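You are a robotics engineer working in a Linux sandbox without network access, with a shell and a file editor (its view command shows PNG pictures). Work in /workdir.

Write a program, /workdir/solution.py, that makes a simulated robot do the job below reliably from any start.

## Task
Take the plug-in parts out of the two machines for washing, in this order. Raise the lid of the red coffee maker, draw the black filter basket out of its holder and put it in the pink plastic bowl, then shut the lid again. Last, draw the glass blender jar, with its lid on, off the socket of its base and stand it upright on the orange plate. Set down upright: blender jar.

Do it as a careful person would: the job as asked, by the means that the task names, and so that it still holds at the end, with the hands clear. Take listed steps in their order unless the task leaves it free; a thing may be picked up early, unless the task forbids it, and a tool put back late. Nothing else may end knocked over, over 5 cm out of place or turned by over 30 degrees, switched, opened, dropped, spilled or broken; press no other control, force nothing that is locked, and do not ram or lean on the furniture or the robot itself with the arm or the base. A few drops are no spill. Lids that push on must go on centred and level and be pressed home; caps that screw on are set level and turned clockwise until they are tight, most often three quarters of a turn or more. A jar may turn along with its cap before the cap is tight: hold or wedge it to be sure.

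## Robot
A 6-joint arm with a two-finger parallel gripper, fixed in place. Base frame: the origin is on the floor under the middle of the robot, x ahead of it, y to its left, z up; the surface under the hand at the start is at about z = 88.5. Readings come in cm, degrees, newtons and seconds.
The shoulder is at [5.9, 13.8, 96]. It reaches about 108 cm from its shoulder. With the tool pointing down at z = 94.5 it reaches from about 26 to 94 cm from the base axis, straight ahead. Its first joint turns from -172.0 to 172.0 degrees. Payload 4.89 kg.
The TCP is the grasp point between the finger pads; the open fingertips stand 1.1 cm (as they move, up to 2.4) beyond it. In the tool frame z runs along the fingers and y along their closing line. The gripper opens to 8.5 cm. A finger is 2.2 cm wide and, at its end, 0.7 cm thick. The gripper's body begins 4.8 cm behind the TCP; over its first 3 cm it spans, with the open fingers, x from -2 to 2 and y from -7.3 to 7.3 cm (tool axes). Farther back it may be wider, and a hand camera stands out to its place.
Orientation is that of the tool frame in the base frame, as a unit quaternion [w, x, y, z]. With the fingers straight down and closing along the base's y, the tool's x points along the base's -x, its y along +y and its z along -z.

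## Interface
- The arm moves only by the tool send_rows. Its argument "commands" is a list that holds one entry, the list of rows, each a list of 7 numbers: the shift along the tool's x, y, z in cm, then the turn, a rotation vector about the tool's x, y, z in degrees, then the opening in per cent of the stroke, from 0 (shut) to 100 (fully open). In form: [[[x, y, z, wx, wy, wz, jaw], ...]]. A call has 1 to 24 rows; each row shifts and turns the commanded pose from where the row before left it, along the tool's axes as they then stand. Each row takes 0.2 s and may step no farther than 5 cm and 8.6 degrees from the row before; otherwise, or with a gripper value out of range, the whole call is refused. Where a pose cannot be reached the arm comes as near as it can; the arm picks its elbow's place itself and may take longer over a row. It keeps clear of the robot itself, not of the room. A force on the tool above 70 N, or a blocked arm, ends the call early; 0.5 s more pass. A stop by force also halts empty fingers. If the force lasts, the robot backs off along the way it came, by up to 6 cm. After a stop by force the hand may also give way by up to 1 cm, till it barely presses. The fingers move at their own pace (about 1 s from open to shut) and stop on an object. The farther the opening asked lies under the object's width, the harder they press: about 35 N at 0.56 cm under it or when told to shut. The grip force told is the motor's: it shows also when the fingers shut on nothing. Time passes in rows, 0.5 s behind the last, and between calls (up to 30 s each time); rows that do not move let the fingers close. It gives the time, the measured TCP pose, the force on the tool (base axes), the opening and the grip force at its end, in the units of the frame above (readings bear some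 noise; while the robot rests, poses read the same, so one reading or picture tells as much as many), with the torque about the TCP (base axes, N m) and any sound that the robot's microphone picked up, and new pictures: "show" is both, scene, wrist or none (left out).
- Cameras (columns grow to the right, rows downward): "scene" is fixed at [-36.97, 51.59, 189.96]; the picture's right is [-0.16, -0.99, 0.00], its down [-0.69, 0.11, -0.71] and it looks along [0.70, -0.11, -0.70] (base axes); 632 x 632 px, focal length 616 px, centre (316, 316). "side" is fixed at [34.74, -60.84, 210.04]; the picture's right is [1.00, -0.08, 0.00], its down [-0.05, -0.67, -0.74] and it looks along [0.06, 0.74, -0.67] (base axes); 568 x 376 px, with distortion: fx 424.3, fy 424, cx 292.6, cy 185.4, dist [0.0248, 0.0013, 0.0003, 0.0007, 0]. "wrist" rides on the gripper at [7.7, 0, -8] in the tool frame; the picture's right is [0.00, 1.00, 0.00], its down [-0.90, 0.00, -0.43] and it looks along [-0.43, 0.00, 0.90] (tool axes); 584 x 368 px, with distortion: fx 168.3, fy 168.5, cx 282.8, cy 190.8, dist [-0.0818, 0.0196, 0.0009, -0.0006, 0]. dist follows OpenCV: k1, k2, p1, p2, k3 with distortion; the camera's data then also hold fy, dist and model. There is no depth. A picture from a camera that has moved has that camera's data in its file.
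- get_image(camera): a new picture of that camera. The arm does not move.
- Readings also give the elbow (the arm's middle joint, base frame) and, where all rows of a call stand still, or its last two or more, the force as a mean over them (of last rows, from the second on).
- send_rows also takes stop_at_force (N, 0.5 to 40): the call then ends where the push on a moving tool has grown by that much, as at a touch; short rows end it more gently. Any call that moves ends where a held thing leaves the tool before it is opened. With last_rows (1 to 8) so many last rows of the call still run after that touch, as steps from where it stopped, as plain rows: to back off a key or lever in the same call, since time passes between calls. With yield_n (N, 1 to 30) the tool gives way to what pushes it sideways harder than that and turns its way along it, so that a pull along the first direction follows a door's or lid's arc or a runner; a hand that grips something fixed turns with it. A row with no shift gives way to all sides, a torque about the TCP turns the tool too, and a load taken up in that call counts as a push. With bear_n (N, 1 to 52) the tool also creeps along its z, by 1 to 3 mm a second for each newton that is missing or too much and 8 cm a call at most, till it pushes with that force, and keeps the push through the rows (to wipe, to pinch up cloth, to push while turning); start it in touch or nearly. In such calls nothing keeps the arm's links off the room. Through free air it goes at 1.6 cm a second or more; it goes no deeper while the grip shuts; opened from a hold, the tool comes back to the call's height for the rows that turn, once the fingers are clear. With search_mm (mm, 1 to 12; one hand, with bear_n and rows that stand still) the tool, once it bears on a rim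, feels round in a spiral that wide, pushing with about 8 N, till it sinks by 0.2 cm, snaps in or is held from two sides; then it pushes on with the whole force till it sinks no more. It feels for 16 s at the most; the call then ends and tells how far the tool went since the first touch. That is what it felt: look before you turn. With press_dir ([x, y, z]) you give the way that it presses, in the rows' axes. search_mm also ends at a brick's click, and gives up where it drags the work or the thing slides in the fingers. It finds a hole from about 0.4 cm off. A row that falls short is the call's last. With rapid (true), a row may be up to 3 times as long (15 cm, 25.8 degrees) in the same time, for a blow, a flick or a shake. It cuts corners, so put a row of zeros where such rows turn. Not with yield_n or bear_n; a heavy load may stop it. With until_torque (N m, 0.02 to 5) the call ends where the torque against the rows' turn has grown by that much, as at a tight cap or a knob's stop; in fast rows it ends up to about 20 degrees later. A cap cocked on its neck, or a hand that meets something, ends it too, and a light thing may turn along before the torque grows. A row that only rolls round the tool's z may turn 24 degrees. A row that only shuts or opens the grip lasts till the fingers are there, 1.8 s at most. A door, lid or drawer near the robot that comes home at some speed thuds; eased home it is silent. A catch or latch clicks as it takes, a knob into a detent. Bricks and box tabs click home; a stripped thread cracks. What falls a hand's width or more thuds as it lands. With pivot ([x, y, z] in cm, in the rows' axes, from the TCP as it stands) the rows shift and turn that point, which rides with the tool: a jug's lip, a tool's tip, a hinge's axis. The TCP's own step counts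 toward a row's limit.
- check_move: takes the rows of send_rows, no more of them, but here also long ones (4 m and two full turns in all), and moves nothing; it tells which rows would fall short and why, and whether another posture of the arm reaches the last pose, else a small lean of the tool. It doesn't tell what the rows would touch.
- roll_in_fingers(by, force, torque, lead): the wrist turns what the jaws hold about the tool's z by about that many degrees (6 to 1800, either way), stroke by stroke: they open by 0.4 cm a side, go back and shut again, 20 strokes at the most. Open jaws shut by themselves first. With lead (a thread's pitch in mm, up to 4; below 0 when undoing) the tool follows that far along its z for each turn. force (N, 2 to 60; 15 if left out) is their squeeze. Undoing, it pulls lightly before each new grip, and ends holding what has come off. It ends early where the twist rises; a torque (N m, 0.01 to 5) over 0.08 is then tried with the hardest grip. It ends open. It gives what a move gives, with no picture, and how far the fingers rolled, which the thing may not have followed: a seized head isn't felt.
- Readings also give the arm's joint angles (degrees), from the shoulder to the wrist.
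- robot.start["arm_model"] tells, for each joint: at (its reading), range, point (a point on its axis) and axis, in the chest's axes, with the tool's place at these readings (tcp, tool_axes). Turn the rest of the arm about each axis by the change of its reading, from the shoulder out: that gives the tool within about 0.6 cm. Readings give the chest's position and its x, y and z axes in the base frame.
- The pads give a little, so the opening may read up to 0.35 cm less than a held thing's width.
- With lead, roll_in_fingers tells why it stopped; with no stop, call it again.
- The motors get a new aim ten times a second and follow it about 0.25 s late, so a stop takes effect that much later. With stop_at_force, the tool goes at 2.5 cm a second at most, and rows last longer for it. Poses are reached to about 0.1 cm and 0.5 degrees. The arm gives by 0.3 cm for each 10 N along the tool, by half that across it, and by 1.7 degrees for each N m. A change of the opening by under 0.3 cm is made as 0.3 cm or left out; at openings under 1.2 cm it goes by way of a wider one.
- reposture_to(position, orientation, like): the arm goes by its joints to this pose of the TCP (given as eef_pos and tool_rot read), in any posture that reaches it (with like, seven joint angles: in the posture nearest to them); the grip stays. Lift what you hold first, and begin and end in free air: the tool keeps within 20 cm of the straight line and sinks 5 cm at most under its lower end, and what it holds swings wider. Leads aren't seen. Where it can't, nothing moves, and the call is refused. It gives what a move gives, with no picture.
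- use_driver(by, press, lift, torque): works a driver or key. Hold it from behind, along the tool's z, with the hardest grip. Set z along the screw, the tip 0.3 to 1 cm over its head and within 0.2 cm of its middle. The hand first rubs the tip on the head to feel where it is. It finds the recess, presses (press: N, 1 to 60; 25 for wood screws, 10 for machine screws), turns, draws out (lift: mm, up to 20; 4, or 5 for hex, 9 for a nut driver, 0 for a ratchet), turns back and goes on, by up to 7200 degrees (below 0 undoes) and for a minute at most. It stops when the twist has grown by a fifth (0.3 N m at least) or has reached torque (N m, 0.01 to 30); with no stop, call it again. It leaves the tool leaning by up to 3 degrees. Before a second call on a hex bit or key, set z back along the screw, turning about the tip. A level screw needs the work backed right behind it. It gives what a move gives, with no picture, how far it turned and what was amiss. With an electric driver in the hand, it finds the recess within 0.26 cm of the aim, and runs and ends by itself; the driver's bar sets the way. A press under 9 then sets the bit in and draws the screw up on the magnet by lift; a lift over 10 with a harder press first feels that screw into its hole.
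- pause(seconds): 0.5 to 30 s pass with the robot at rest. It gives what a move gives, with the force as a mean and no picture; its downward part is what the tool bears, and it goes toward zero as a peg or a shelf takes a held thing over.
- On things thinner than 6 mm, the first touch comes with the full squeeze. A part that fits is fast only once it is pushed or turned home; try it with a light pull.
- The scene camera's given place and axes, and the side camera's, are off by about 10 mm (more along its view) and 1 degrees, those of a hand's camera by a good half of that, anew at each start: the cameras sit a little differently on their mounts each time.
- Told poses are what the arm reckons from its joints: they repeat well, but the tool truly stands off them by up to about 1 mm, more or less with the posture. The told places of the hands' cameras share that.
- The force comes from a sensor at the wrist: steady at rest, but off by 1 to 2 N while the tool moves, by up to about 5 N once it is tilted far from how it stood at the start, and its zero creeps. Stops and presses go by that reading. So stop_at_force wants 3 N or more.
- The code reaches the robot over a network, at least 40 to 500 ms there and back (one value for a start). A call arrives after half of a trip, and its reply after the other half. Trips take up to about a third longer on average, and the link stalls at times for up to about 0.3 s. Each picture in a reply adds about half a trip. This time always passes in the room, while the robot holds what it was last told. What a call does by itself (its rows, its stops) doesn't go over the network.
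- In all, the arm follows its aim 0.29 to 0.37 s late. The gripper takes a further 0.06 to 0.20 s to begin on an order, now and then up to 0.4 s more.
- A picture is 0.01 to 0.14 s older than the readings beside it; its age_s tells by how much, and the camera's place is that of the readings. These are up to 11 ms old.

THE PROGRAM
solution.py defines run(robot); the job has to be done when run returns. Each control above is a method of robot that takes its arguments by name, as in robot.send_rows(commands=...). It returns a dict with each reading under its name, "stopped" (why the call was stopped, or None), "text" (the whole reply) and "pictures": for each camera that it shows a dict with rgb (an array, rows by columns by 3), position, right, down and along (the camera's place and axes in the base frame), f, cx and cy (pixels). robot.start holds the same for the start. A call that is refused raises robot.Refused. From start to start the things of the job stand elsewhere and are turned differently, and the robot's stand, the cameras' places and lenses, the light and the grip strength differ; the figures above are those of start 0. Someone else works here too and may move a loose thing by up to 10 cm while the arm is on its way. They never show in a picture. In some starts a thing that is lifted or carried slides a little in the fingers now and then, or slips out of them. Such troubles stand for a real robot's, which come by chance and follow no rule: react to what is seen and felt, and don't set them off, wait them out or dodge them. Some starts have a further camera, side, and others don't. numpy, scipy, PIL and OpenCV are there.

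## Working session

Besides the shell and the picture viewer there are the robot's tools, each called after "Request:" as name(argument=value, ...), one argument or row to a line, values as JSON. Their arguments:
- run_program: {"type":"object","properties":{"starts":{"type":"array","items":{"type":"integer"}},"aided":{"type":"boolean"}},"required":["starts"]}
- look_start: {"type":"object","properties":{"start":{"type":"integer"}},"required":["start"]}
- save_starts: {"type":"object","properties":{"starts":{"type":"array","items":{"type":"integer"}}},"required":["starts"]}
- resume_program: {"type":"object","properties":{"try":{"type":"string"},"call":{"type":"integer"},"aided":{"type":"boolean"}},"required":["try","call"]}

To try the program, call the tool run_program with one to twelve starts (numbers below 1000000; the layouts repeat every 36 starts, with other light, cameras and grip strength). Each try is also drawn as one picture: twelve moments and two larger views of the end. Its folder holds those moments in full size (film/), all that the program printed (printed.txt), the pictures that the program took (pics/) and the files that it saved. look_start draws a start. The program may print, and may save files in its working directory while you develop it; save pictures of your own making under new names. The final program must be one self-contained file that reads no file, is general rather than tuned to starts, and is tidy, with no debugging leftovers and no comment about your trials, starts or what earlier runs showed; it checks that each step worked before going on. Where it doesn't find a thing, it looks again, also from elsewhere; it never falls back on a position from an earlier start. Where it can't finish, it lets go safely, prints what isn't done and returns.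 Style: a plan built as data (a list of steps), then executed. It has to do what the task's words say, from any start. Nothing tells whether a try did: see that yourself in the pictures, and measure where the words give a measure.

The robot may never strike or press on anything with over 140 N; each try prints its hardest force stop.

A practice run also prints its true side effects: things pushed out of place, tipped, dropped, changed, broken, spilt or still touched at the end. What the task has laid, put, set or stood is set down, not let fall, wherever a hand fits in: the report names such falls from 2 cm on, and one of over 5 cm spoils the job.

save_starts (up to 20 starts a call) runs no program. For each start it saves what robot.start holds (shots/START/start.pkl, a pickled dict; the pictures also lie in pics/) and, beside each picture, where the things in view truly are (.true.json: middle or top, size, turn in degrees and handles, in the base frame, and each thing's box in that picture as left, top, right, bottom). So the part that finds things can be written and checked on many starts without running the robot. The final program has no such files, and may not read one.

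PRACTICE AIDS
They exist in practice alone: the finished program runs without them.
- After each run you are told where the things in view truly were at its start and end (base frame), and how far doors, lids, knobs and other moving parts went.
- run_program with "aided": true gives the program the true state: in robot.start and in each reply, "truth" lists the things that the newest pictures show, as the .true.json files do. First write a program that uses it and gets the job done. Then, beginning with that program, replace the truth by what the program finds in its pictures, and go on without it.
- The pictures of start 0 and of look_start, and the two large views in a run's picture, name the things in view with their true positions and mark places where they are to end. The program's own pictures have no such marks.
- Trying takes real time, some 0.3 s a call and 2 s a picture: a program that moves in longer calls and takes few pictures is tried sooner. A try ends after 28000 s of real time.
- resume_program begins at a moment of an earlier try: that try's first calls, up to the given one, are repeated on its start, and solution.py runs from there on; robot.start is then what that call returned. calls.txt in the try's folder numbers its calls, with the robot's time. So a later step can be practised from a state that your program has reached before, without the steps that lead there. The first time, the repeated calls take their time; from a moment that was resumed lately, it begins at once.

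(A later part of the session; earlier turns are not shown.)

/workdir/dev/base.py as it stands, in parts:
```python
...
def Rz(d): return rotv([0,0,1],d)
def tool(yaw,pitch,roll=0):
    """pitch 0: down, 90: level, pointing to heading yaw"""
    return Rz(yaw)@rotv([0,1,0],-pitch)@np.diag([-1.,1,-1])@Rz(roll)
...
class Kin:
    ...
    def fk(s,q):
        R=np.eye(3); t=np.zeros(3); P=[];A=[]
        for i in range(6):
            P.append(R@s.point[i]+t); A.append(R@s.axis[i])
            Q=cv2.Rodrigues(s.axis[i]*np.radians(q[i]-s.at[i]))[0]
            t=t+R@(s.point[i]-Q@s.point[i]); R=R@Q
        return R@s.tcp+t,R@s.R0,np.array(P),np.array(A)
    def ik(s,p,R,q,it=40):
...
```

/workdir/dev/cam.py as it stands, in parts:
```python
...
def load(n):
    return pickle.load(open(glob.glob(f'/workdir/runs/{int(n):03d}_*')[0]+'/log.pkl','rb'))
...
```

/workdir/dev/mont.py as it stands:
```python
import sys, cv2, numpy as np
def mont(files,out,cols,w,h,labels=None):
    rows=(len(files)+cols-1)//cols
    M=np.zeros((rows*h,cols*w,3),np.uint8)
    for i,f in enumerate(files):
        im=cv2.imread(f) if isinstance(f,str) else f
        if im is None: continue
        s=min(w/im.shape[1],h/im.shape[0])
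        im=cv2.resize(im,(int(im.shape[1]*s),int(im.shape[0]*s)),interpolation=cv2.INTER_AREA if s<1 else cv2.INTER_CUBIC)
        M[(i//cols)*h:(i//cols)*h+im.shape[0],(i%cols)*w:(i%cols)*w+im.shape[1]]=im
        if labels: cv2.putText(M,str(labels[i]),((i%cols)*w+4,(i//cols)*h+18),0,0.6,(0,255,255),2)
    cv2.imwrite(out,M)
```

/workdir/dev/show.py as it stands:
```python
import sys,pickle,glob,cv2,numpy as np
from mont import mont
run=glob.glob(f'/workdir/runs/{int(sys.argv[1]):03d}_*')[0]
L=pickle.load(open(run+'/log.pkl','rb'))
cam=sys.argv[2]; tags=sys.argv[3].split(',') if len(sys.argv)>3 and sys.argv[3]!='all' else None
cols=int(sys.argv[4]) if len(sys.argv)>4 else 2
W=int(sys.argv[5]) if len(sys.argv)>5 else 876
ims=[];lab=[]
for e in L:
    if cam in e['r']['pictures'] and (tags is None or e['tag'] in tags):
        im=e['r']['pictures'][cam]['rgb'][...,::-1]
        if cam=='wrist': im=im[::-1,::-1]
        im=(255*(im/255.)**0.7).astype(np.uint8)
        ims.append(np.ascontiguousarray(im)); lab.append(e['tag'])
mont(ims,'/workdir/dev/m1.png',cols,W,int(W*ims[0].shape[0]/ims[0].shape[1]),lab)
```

```bash
cd /workdir/dev; cut -c1-175 ../runs/006_start1/printed.txt | head -52; python3 show.py 6 wrist bgrip,out,over,off,pinch,dn30,press,jgrip,wait 3 584
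```

```text
pre t 39.3 p [ 79.93 -18.72 121.73] err [-0.08  0.04 -0.  ] rot 0.14 F [-0.2 -0.2  0. ] M [ 0.04  0.02 -0.03] w 2.39 0.0 q [-29.8  21.3  64.5 111.   72.9  58.1] stop None []
in t 41.5 p [ 81.9  -18.54 118.58] err [0.05 0.03 0.05] rot 0.14 F [-0.6 -0.3 -0.1] M [ 0.04 -0.03 -0.02] w 2.39 0.0 q [-28.8  23.9  65.5 114.9  73.3  59.1] stop None []
bgrip t 43.3 p [ 81.89 -18.56 118.58] F [-0.8 -0.4  0. ] M [ 0.04 -0.04 -0.01] w 0.57 26.0 None
lift2 t 44.9 p [ 81.84 -18.57 120.54] err [-0.01 -0.    0.01] rot 0.14 F [-0.7 -0.3 -0.9] M [ 0.04 -0.06 -0.01] w 0.57 25.6 q [-28.8  24.   62.6 112.   73.3  59. ] stop None [
    {'name': 'filter basket', 'centre': [82.5, -18.5, 115.0], 'yaw': -84.0, 'tilt': 1, 'foot_top_z': [110.1, 119.8]}
lift4 t 46.2 p [ 81.87 -18.55 122.54] err [0.02 0.02 0.01] rot 0.62 F [-0.2 -0.8 -0.1] M [0.1  0.05 0.01] w 0.57 25.6 q [-28.6  24.4  58.8 108.6  74.1  59. ] stop None []
out t 48.8 p [ 78.92 -18.97 129.8 ] err [-0.07 -0.1  -0.  ] rot 0.59 F [-0.8 -0.2 -0.4] M [ 0.    0.01 -0.06] w 0.57 25.3 q [-34.8  13.6  75.9 133.6  58.4  62. ] stop None []
    {'name': 'filter basket', 'centre': [81.6, -18.7, 124.9], 'yaw': -83.0, 'tilt': 22, 'foot_top_z': [118.3, 131.5]}
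away t 50.9 p [ 64.65 -20.27 129.79] err [ 0.08  0.11 -0.01] rot 0.13 F [-0.4 -0.1 -0.6] M [ 0.01  0.05 -0.04] w 0.57 25.8 q [-46.4  -4.8  94.6 127.7  51.4  51.5] stop None []
    {'name': 'filter basket', 'centre': [67.3, -20.0, 124.9], 'yaw': -84.0, 'tilt': 21, 'foot_top_z': [118.3, 131.4]}
over t 53.5 p [ 52.68  -8.45 113.07] err [-0.01 -0.07 -0.06] rot 0.28 F [-0.2 -0.4 -0.1] M [0.1  0.03 0.01] w 0.57 26.2 q [-28.9 -19.7 119.9 130.   85.8  82.2] stop None []
    {'name': 'filter basket', 'centre': [53.3, -8.7, 107.5], 'yaw': -110.0, 'tilt': 1, 'foot_top_z': [102.6, 112.4]}
low t 55.7 p [ 52.66  -8.41 102.15] err [-0.03 -0.03  0.02] rot 0.12 F [-1.5 -0.5  0.1] M [ 0.09 -0.12  0.02] w 0.57 26.2 q [-29.1 -13.6 132.8 148.8  85.5  82.2] stop None []
set t 58.5 p [52.69 -8.41 99.68] err [ 0.   -0.03  1.55] rot 0.25 F [-0.6 -0.2  1.1] M [ 0.11 -0.02  0.02] w 0.57 26.1 q [-29.1 -11.1 135.2 153.7  85.3  82.1] stop stopped in 
    {'name': 'filter basket', 'centre': [53.3, -8.7, 94.1], 'yaw': -110.0, 'tilt': 1, 'foot_top_z': [89.2, 99.0]}
    {'name': 'plastic bowl', 'centre': [53.3, -8.6, 91.8], 'yaw': -16.0, 'tilt': 0, 'foot_top_z': [88.5, 95.1]}
grip t 60.0 p [52.69 -8.41 99.68] F [-0.9 -0.9  0.5] M [ 0.13 -0.04  0.03] w 2.58 0.0 None
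off t 61.2 p [ 49.83  -7.34 104.88] err [-0.05  0.07 -0.  ] rot 0.19 F [-1.3 -0.1  0.7] M [ 0.06 -0.09 -0.01] w 2.58 0.1 q [-30.  -21.1 133.2 141.7  84.8  81.4] stop None []
    {'name': 'filter basket', 'centre': [53.3, -8.6, 94.1], 'yaw': -110.0, 'tilt': 1, 'foot_top_z': [89.2, 99.0]}
    {'name': 'plastic bowl', 'centre': [53.3, -8.6, 91.8], 'yaw': -16.0, 'tilt': 0, 'foot_top_z': [88.5, 95.1]}
t t 65.5 p [ 60.7  -20.76 128.02] err [0.08 0.04 0.02] rot 0.37 F [-0.5 -1.2 -0.4] M [0.08 0.   0.07] w 6.38 0.2 q [-53.1 -10.6 106.9 138.   42.3 -40. ] stop None []
pre t 67.7 p [ 82.54 -18.42 140.46] err [-0.08  0.07  0.05] rot 0.40 F [-1.6 -1.6 -0.4] M [0.01 0.02 0.1 ] w 6.38 0.1 q [-35.5  20.3  74.3 177.7  48.3  -4.4] stop None []
in t 69.8 p [ 90.4  -17.78 139.73] err [ 0.05 -0.1  -0.  ] rot 0.32 F [-1.4 -1.7  0. ] M [0.   0.09 0.12] w 6.38 0.0 q [-30.7  31.2  59.5 174.3  53.6  -3.6] stop None []
pinch t 72.0 p [ 90.36 -17.68 139.78] F [-2.1  1.3  0.1] M [-0.02  0.1   0.08] w 4.41 16.3 None
dn55 t 74.6 p [ 81.7  -18.6  136.21] err [ 0.03 -0.01  0.02] rot 0.54 F [-1.9  2.1  1.5] M [-0.01  0.02 -0.05] w 4.41 16.1 q [-36.1  20.3  81.  185.2  48.   -4.1] stop None []
    {'name': 'coffee maker lid', 'centre': [89.3, -17.8, 126.4], 'now': 53.8}
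dn30 t 77.3 p [ 75.68 -19.23 129.28] err [ 0.15  0.   -0.17] rot 0.42 F [4.3 0.3 0.2] M [0.23 0.   0.15] w 4.41 16.5 q [-40.7  15.6  97.6 196.   43.8  -4.9] stop None []
    {'name': 'coffee maker lid', 'centre': [86.5, -18.1, 123.0], 'now': 27.2}
dn10 t 80.3 p [ 72.79 -19.59 122.69] err [-0.25 -0.1   0.12] rot 0.49 F [-2.  -0.3  0.1] M [-0.02  0.08 -0.06] w 3.76 0.0 q [-43.4  16.8 106.9 206.   40.9  -6.3] stop stopped 
    {'name': 'coffee maker lid', 'centre': [85.5, -18.2, 119.7], 'now': 5.7}
grip t 81.8 p [ 72.78 -19.59 122.69] F [-1.9 -0.8  0.1] M [-0.01  0.09 -0.01] w 6.42 0.1 None
off t 82.8 p [ 68.81 -20.03 122.96] err [-0.01 -0.03 -0.09] rot 0.20 F [-0.9 -1.   0.2] M [-0.01  0.13  0.02] w 6.42 0.1 q [-47.4  12.4 112.3 206.4  37.   -7.1] stop None []
pre t 84.4 p [ 69.08 -19.83 129.91] err [0.01 0.08 0.06] rot 0.35 F [-1.  -0.3 -0.2] M [ 0.02  0.01 -0.07] w 0.0 22.5 q [-4.390e+01  1.000e-01  9.560e+01  1.435e+02  4.830e+01
above t 85.6 p [ 74.31 -19.36 126.5 ] err [0.06 0.01 0.03] rot 0.35 F [-0.9 -0.8  0. ] M [0.04 0.02 0.02] w 0.0 22.8 q [-39.2   7.4  93.2 151.1  52.4 -26.8] stop None []
press t 89.5 p [ 73.54 -19.5  121.14] err [ 0.05 -0.05  0.89] rot 0.42 F [-1.8 -0.7  1.5] M [0.04 0.01 0.  ] w 0.0 18.1 q [-40.1   8.4 100.4 159.4  51.  -27.5] stop stopped in
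    {'name': 'coffee maker lid', 'centre': [85.5, -18.2, 118.7], 'now': -0.0}
[ 75.0600879  -19.34023232 118.98737206]
off t 91.0 p [ 69.11 -19.9  129.88] err [0.04 0.01 0.03] rot 0.30 F [-1.6 -1.2  0. ] M [ 0.08 -0.02  0.04] w 0.0 22.4 q [-4.380e+01  1.000e-01  9.570e+01  1.441e+02  4.880e+01
    {'name': 'coffee maker lid', 'centre': [85.5, -18.2, 118.7], 'now': -0.0}
t t 93.5 p [ 60.4    6.49 124.11] err [-0.1  -0.01  0.11] rot 0.49 F [-2.  -1.  -0.2] M [ 0.05 -0.04  0.03] w 3.08 0.0 q [-19.5 -16.8 123.1 167.7  63.2 -13.7] stop None []
pre t 97.1 p [ 78.16  37.86 122.33] err [ 0.1  -0.16  0.03] rot 0.28 F [-0.8 -0.6 -0.3] M [ 0.02  0.02 -0.03] w 3.08 0.1 q [ 21.3  24.4  82.  170.9 100.1   5.1] stop None []
in t 101.4 p [ 85.59  39.43 118.82] err [0.12 0.1  0.02] rot 0.32 F [-1.4 -1.4 -0.4] M [ 0.07 -0.04  0.08] w 3.08 0.0 q [ 20.2  35.5  70.2 170.5  99.4   4.2] stop None []
    {'name': 'blender jar', 'centre': [88.4, 32.3, 113.8], 'yaw': 108.0, 'tilt': 0, 'foot_top_z': [102.0, 125.5]}
jgrip t 102.9 p [ 85.62  39.28 118.84] F [-1.  -3.9 -0.9] M [ 0.05 -0.1   0.03] w 1.56 27.5 None
    {'name': 'blender jar', 'centre': [88.4, 32.4, 113.8], 'yaw': 108.0, 'tilt': 0, 'foot_top_z': [102.0, 125.6]}
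lift0 t 104.8 p [ 85.78  39.21 118.92] err [ 0.16 -0.07 -0.62] rot 0.68 F [ 0.1 -4.9 -9.9] M [0.17 0.05 0.  ] w 1.56 27.4 q [ 20.   35.5  69.8 169.5  99.2   4.4] stop None []
    {'name': 'blender jar', 'centre': [88.5, 32.4, 113.8], 'yaw': 108.0, 'tilt': 1, 'foot_top_z': [102.0, 125.6]}
    {'name': 'blender base', 'centre': [89.0, 30.5, 95.8], 'yaw': -72.0, 'tilt': 0, 'foot_top_z': [88.5, 103.2]}
lift1 t 106.7 p [ 85.79  39.25 119.67] err [0.01 0.04 0.05] rot 0.25 F [ 1.2 -5.2 -9.6] M [ 0.04  0.14 -0.04] w 1.56 27.9 q [ 20.1  35.3  69.1 168.7  99.4   4.3] stop None []
    {'name': 'blender jar', 'centre': [88.5, 32.4, 114.5], 'yaw': 108.0, 'tilt': 0, 'foot_top_z': [102.7, 126.4]}
    {'name': 'blender base', 'centre': [89.0, 30.5, 95.8], 'yaw': -72.0, 'tilt': 0, 'foot_top_z': [88.5, 103.2]}
lift2 t 108.6 p [ 85.71  39.43 120.75] err [-0.08  0.18  0.38] rot 1.50 F [-1.5 -0.5 -9.9] M [ 0.78  0.15 -0.05] w 1.6 27.6 q [ 20.   34.8  68.3 167.8  98.6   5.3] stop None [
```

View /workdir/dev/m1.png

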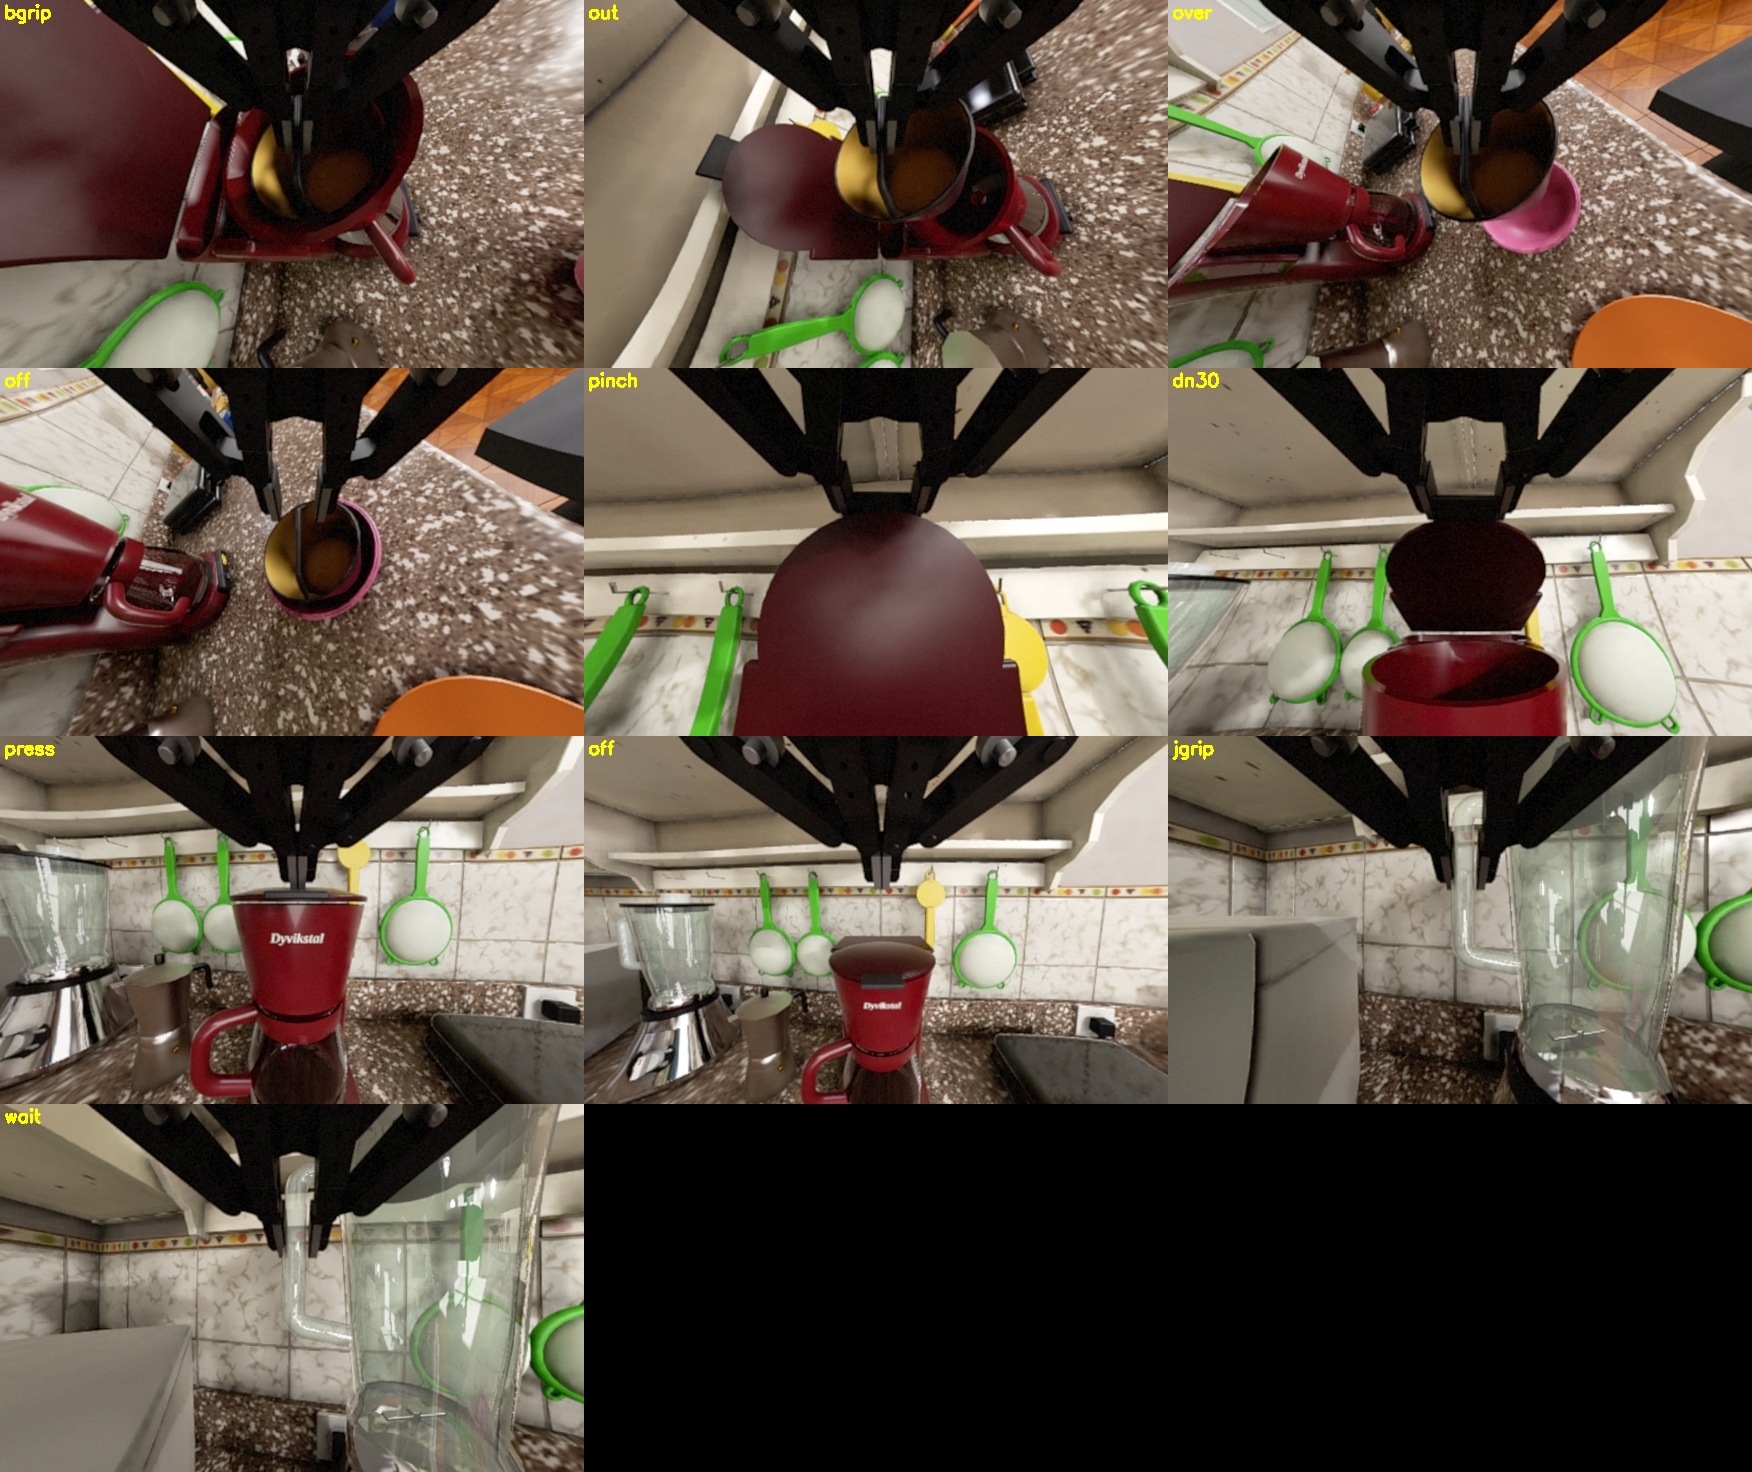

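```bash
cd /workdir/dev; cat > geo.py <<'E'
from base import *
import json,glob
np.set_printoptions(precision=1,suppress=True,linewidth=170)
def layouts(n=36):
    out=[]
    for s in range(n):
        d=pickle.load(open(f'../shots/{s}/start.pkl','rb')); th={}
        for f in glob.glob(f'../shots/{s}/pics/*.true.json'):
            for t in json.load(open(f))['things']: th[t['name']]=t
        b=th['filter basket']; yaw=b['yaw']+84; O=np.array(b['centre'])*[1,1,0]
        out.append(dict(s=s,d=d,th=th,yaw=yaw,O=O,W=(lambda O,yaw:(lambda x,y,z:O+Rz(yaw)@[x,y,z]))(O,yaw),L=(lambda O,yaw:(lambda P:(P-O)@Rz(yaw)))(O,yaw)))
    return out
def hand(h):
    e=1.1+np.sqrt(5.75**2-(h-.55)**2)-4.4; t=h/4.25
    prof=[(h+.8,e,1.1),(h+1.0,e-3.3,1.1),(h+3.2,e-5.0,1.7),(6.2+.6*t,-6.4-2.3*t,1.8),(3.8,-9,3.0),(3.8,-14,3.8)]
    P=[]
    for a,b in zip(prof,prof[1:]):
        for u in np.linspace(0,1,8):
            y,z,w=np.array(a)*(1-u)+np.array(b)*u
            P+=[(x,s*y,z) for x in(-w,0,w) for s in(-1,1)]
    P+=[(x,y,z) for x in (6.5,9.9) for y in(-1.6,1.6) for z in(-8,-10,-11.6)]+[(-5.8,y,z) for y in(-2,2) for z in(-8,-12)]
    return np.array(P)
if __name__=='__main__':
  J=np.array([6.5,49,0]); bar=J+9.4*Rz(108)[:,0]
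  for pitch in (65,55,45,38):
    for dl in (0,10,20,30):
        row=[]
        for zg in (117,119):
            R=tool(18-dl,pitch); cj=9;cm=9
            for h,back in ((0.8,0),(1.4,0),(1.4,2),(1.4,4)):
                P=hand(h)@R.T+bar+[0,0,zg]-(0.5+back)*R[:,2]
                r=np.linalg.norm(P[:,:2]-J[:2],axis=1); z=P[:,2]
                cj=min(cj,np.min(np.hypot(np.maximum(z-126.3,0),np.maximum(r-np.where(z>125,6.5,4.45+(z-106)*.074),0))))
                Q=(P-[-4.5,61.5,114.3])@Rz(38); cm=min(cm,np.min(np.linalg.norm(np.c_[np.maximum(-Q[:,0],0),np.maximum(-Q[:,1],0),np.maximum(Q[:,2],0)],axis=1)))
            row+=[cj,cm]
        print(pitch,dl,np.array(row))
  Ls=layouts()
  for pitch,dl in ((55,15),(45,20),(45,30),(38,25)):
    qs=[]
    for l in Ls:
        k=Kin(l['d']); R=tool(l['yaw']+18-dl,pitch); q,ok=k.ik(l['W'](*bar[:2],123),R,k.at,100); qs.append(np.r_[q,ok])
    qs=np.array(qs); print(pitch,dl,qs.min(0),qs.max(0))
E
python3 geo.py
```

```text
65 0 [0.  3.3 0.  5. ]
65 10 [0.5 3.1 0.3 4.9]
65 20 [1.3 2.8 1.2 3.7]
65 30 [1.2 1.4 1.  2.2]
55 0 [0.  3.8 0.  5.6]
55 10 [0.2 3.7 0.  5.5]
55 20 [0.9 3.7 0.7 4.7]
55 30 [1.2 2.7 1.1 3.1]
45 0 [0.  4.4 0.  6.1]
45 10 [0.  4.3 0.  6.1]
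45 20 [0.5 4.2 0.3 6. ]
45 30 [1.2 3.4 1.  4.7]
38 0 [0.  4.7 0.  6.4]
38 10 [0.  4.6 0.  6.5]
38 20 [0.2 4.6 0.  6.5]
38 30 [0.8 4.4 0.7 6.1]
55 15 [-25.7  25.8   2.  116.3 101.1   7.9   0. ] [ 71.   69.1  72.3 151.9 109.6  14.4   1. ]
45 20 [-25.2  27.9   2.   89.2 103.4  13.8   0. ] [ 71.2  76.2  62.5 133.3 110.3  21.7   1. ]
45 30 [-23.   30.3   2.   83.1 111.5  23.2   0. ] [ 72.8  75.3  58.2 128.2 117.8  31.8   1. ]
38 25 [-24.9  30.9   2.   73.1 104.8  19.8   0. ] [ 71.2  72.7  53.4 119.1 110.3  28.3   1. ]
```

```bash
cd /workdir/dev; cat > geo2.py <<'E'
from geo import *
Ls=layouts(); J=np.array([6.5,49,0]); bar=J+9.4*Rz(108)[:,0]
for s in (6,5,19,4):
  l=Ls[s]; k=Kin(l['d']); print('start',s,l['L'](np.zeros(3)))
  for pitch in (85,75,65,55,45):
    row=[]
    for dl in (0,8,15,22,30):
        R=tool(l['yaw']+18-dl,pitch); 
        q,ok=k.ik(l['W'](*bar[:2],122)-.5*R[:,2],R,k.at,150); row.append(q[2] if ok else -np.linalg.norm(k.fk(q)[0]-l['W'](*bar[:2],122)+.5*R[:,2]))
    print('  ',pitch,np.array(row))
E
python3 geo2.py
```

```text
start 6 [-87.5  13.5   0. ]
   85 [56.3 53.1 48.7 42.6 32.5]
   75 [55.2 52.3 48.4 42.9 34.4]
   65 [50.7 47.9 44.2 38.9 30.7]
   55 [42.2 39.3 35.3 29.5 19.1]
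   45 [ 27.   23.2  17.   -2.5 -21.3]
start 5 [-87.5  18.5   0. ]
   85 [63.1 60.8 57.4 52.5 45. ]
   75 [61.9 59.8 56.7 52.4 45.9]
   65 [57.7 55.7 52.8 48.8 42.7]
   55 [50.1 48.  45.2 41.1 34.7]
   45 [37.7 35.5 32.2 27.3 18. ]
start 19 [-87.5  23.5   0. ]
   85 [68.5 66.9 64.3 60.4 54.3]
   75 [67.4 65.9 63.4 59.9 54.5]
   65 [63.3 61.9 59.6 56.3 51.4]
   55 [56.2 54.8 52.6 49.4 44.5]
   45 [45.2 43.8 41.5 38.1 32.6]
start 4 [-82.5  13.5   0. ]
   85 [67.8 64.8 60.9 55.8 48.1]
   75 [66.7 63.9 60.5 56.  49.4]
   65 [62.7 60.2 56.9 52.8 46.7]
   55 [55.6 53.2 50.1 45.9 39.7]
   45 [44.7 42.2 38.9 34.3 26.8]
```

```bash
cd /workdir/dev; cat > geo3.py <<'E'
from geo import *
Ls=layouts(); J=np.array([6.5,49,0]); bar=J+9.4*Rz(108)[:,0]
def follow(k,p0,R0,p1,R1,q,n=12):
    w=Rot.from_matrix(R0.T@R1).as_rotvec()
    for u in np.linspace(0,1,n+1)[1:]:
        q,ok=k.ik(p0+(p1-p0)*u,R0@Rot.from_rotvec(w*u).as_matrix(),q)
        if not ok: return q,False
    return q,True
for s,pl in ((15,None),(16,None),(9,None),(11,None),(10,None),(29,(-44,20)),(29,(-44,40)),(10,(-44,5)),(6,None)):
  l=Ls[s]; k=Kin(l['d']); P=np.array(l['th']['plastic plate']['centre']) if pl is None else l['W'](*pl,89.5)
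  print('start',s,'robot',l['L'](np.zeros(3)),'plate',l['L'](P),P)
  R0=tool(l['yaw']-2,56); p0=l['W'](-15,56,122); q0,ok=follow(k,k.tcp,k.R0,p0,R0,k.at,30)
  for dy in (20,0,-20,-40,-60,-80):
    R=Rz(dy)@R0; p=P+Rz(l['yaw']+108+dy)[:,0]*9.4+[0,0,17]
    q,ok=follow(k,p0,R0,p,R,q0); _,_,Pj,_=k.fk(q)
    print('   ',dy,ok,q,'w1',l['L'](Pj[3]),'w3',l['L'](p-24.2*R[:,2]))
E
python3 geo3.py
```

```text
start 15 robot [-82.5  13.5   0. ] plate [-39.1   9.2  89.5] [43.4 -4.3 89.5]
    20 False [-108.   -77.   134.2   15.1   47.8 -143.3] w1 [-73.2  21.4 126.8] w3 [-64.   10.4 120. ]
    0 True [-40.2 -63.6 157.2 143.   59.1 -23.8] w1 [-75.2  13.4 112.4] w3 [-62.1  18.8 120. ]
    -20 True [ -2.4 -28.  151.5 177.9 106.2  11.3] w1 [-63.7  13.7 111.9] w3 [-57.4  26.1 120. ]
    -40 True [  9.3 -13.1 141.2 170.9 130.3  34.9] w1 [-55.7  17.6 113.2] w3 [-50.5  31.3 120. ]
    -60 True [ 11.1  -5.3 129.9 147.9 142.5  61.5] w1 [-48.8  19.7 116.1] w3 [-42.2  33.9 120. ]
    -80 True [  8.5   1.  116.9 117.1 146.   90.9] w1 [-41.6  19.4 120.2] w3 [-33.6  33.5 120. ]
start 16 robot [-82.5  13.5   0. ] plate [-43.6  38.5  89.5] [38.9 25.  89.5]
    20 True [ 43.7 -17.3 146.1 181.9 111.1  15.1] w1 [-64.   26.4 112. ] w3 [-68.5  39.7 120. ]
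    0 True [ 52.2  -6.1 135.3 170.2 132.2  37.8] w1 [-61.2  34.4 113.5] w3 [-66.6  48.1 120. ]
    -20 True [ 53.2   0.7 123.5 144.9 143.3  64.7] w1 [-57.3  40.3 116.5] w3 [-61.9  55.4 120. ]
    -40 True [ 50.5   6.8 109.8 112.9 145.9  94.5] w1 [-51.5  44.9 120.7] w3 [-55.   60.6 120. ]
    -60 True [ 45.7  14.   95.5  85.2 142.2 119.7] w1 [-44.   47.8 124.1] w3 [-46.7  63.2 120. ]
    -80 True [ 39.7  20.8  83.3  66.2 134.9 137.8] w1 [-36.1  48.  126.2] w3 [-38.1  62.8 120. ]
start 9 robot [-77.5  18.5   0. ] plate [-38.1  27.1  89.5] [ 33.9 -21.8  89.5]
    20 False [-98.8 -89.3 150.7  88.3  37.6 -57.5] w1 [-77.5  29.7 115.3] w3 [-63.   28.3 120. ]
    0 True [-42.5 -42.8 156.  169.1  93.8   2.5] w1 [-66.1  23.8 111.7] w3 [-61.1  36.7 120. ]
    -20 True [-23.1 -20.7 146.6 172.8 125.1  28.3] w1 [-58.   29.7 112.7] w3 [-56.4  44.  120. ]
    -40 True [-19.1 -10.6 135.8 154.3 140.2  54. ] w1 [-51.8  34.  115.2] w3 [-49.5  49.2 120. ]
    -60 True [-20.9  -4.  123.6 125.3 145.8  83.1] w1 [-45.1  36.1 119. ] w3 [-41.2  51.8 120. ]
    -80 True [-25.5   3.1 110.3  97.  144.3 109.9] w1 [-37.4  36.2 122.9] w3 [-32.6  51.4 120. ]
start 11 robot [-82.5  23.5   0. ] plate [-39.6  30.9  89.5] [42.9  7.4 89.5]
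    20 True [-29.3 -69.9 156.5 131.8  52.5 -31.2] w1 [-76.8  24.5 113. ] w3 [-64.5  32.1 120. ]
    0 True [ 13.2 -30.3 152.4 177.1 102.6   8.7] w1 [-65.2  26.9 111.8] w3 [-62.6  40.5 120. ]
    -20 True [ 26.6 -14.3 142.3 172.5 128.5  32.4] w1 [-58.6  33.2 113. ] w3 [-57.9  47.8 120. ]
    -40 True [ 29.1  -6.  131.1 150.7 141.7  58.6] w1 [-52.7  37.6 115.7] w3 [-51.  53. 120.]
    -60 True [ 26.8   0.3 118.3 120.3 146.   87.9] w1 [-45.9  39.8 119.8] w3 [-42.7  55.6 120. ]
    -80 True [ 22.1   7.4 104.6  92.1 143.5 114.2] w1 [-38.   39.9 123.4] w3 [-34.1  55.2 120. ]
start 10 robot [-77.5  18.5   0. ] plate [-29.1  13.6  89.5] [48.4 -4.9 89.5]
    20 True [-60.2 -60.2 150.2 106.9  35.8 -69.5] w1 [-69.7  16.8 117.1] w3 [-54.   14.8 120. ]
    0 True [-28.2 -38.1 154.5 169.4  68.5 -15.4] w1 [-63.4  14.9 112. ] w3 [-52.1  23.2 120. ]
    -20 True [ -3.3 -17.7 146.5 183.4 105.4  10.7] w1 [-53.9  18.2 111.9] w3 [-47.4  30.5 120. ]
    -40 True [  6.9  -5.8 135.8 174.3 128.7  32.7] w1 [-46.1  22.3 113.1] w3 [-40.5  35.7 120. ]
    -60 True [  9.    1.4 124.2 151.3 141.6  58.4] w1 [-39.1  24.3 115.7] w3 [-32.2  38.3 120. ]
    -80 True [  7.    7.2 110.8 119.4 146.   88.2] w1 [-32.   24.1 119.8] w3 [-23.6  37.9 120. ]
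start 29 robot [-77.5  23.5   0. ] plate [-44.   20.   89.5] [33.5 -3.5 89.5]
    20 False [-54.5 -84.3 145.8  91.7  40.1 -52.9] w1 [-75.5  30.3 118.9] w3 [-68.9  21.2 120. ]
    0 False [-50.6 -95.  151.4 101.1  52.8 -30.7] w1 [-77.1  31.5 114. ] w3 [-67.   29.6 120. ]
    -20 True [  0.  -55.5 157.4 155.9 108.1  12.7] w1 [-68.2  24.2 112. ] w3 [-62.3  36.9 120. ]
    -40 True [ 16.2 -30.7 149.1 156.4 134.8  42.1] w1 [-59.4  27.7 113.9] w3 [-55.4  42.1 120. ]
    -60 True [ 16.5 -20.2 138.7 134.9 144.3  70. ] w1 [-52.7  29.8 117.2] w3 [-47.1  44.7 120. ]
    -80 True [ 12.1 -12.1 126.9 108.8 145.8  97.3] w1 [-45.6  29.8 121.1] w3 [-38.5  44.3 120. ]
start 29 robot [-77.5  23.5   0. ] plate [-44.   40.   89.5] [33.5 16.5 89.5]
    20 True [ 33.1 -46.1 156.4 165.4 102.4   8.6] w1 [-66.7  27.4 111.8] w3 [-68.9  41.2 120. ]
    0 True [ 49.8 -23.9 147.3 165.9 130.7  35.4] w1 [-62.   35.8 113.3] w3 [-67.   49.6 120. ]
    -20 True [ 51.8 -14.2 136.5 144.8 142.8  62.6] w1 [-58.   41.8 116.2] w3 [-62.3  56.9 120. ]
    -40 True [ 48.7  -7.  124.3 116.2 146.   91.3] w1 [-52.5  46.2 120.2] w3 [-55.4  62.1 120. ]
    -60 True [ 43.1   0.5 111.8  91.1 143.2 115.8] w1 [-45.3  49.1 123.7] w3 [-47.1  64.7 120. ]
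    -80 True [ 36.2   7.2 101.2  73.4 136.9 133.8] w1 [-37.6  49.2 125.8] w3 [-38.5  64.3 120. ]
start 10 robot [-77.5  18.5   0. ] plate [-44.    5.   89.5] [ 33.5 -13.5  89.5]
    20 False [ -89.3  -79.3  131.2   30.7   34.3 -114.7] w1 [-71.   29.4 128.1] w3 [-68.9   6.2 120. ]
    0 False [-71.4 -92.4 147.5  87.6  38.7 -51.2] w1 [-74.1  28.5 116.6] w3 [-67.   14.6 120. ]
    -20 False [-60.7 -87.3 153.4 114.5  57.8 -25.4] w1 [-74.1  24.6 113.9] w3 [-62.3  21.9 120. ]
    -40 True [-18.8 -44.9 156.  164.9 109.1  13.5] w1 [-65.1  17.  112. ] w3 [-55.4  27.1 120. ]
    -60 True [ -5.3 -24.5 146.8 161.4 133.9  40.4] w1 [-56.   17.8 113.7] w3 [-47.1  29.7 120. ]
    -80 True [ -4.6 -15.2 136.  138.7 144.   68.2] w1 [-49.   17.4 117. ] w3 [-38.5  29.3 120. ]
start 6 robot [-87.5  13.5   0. ] plate [-17.4  47.9  89.5] [70.1 34.4 89.5]
    20 True [ 27.6  20.3 107.7 183.6  97.9   5.4] w1 [-41.4  35.2 111.8] w3 [-42.3  49.1 120. ]
    0 True [ 34.1  27.3  95.8 173.2 119.2  22.2] w1 [-38.5  43.4 112.4] w3 [-40.4  57.5 120. ]
    -20 True [ 37.   34.7  80.9 153.  135.3  42.9] w1 [-34.4  49.9 114. ] w3 [-35.7  64.8 120. ]
    -40 True [ 37.   42.4  62.5 120.7 144.5  70.9] w1 [-28.8  54.1 117.3] w3 [-28.8  70.  120. ]
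    -60 True [ 35.   55.1  32.7  77.5 145.4 102.4] w1 [-21.3  56.6 121.8] w3 [-20.5  72.6 120. ]
    -80 False [ 32.5  82.1   2.   29.  142.3 119. ] w1 [-13.5  57.7 105.9] w3 [-11.9  72.2 120. ]
```

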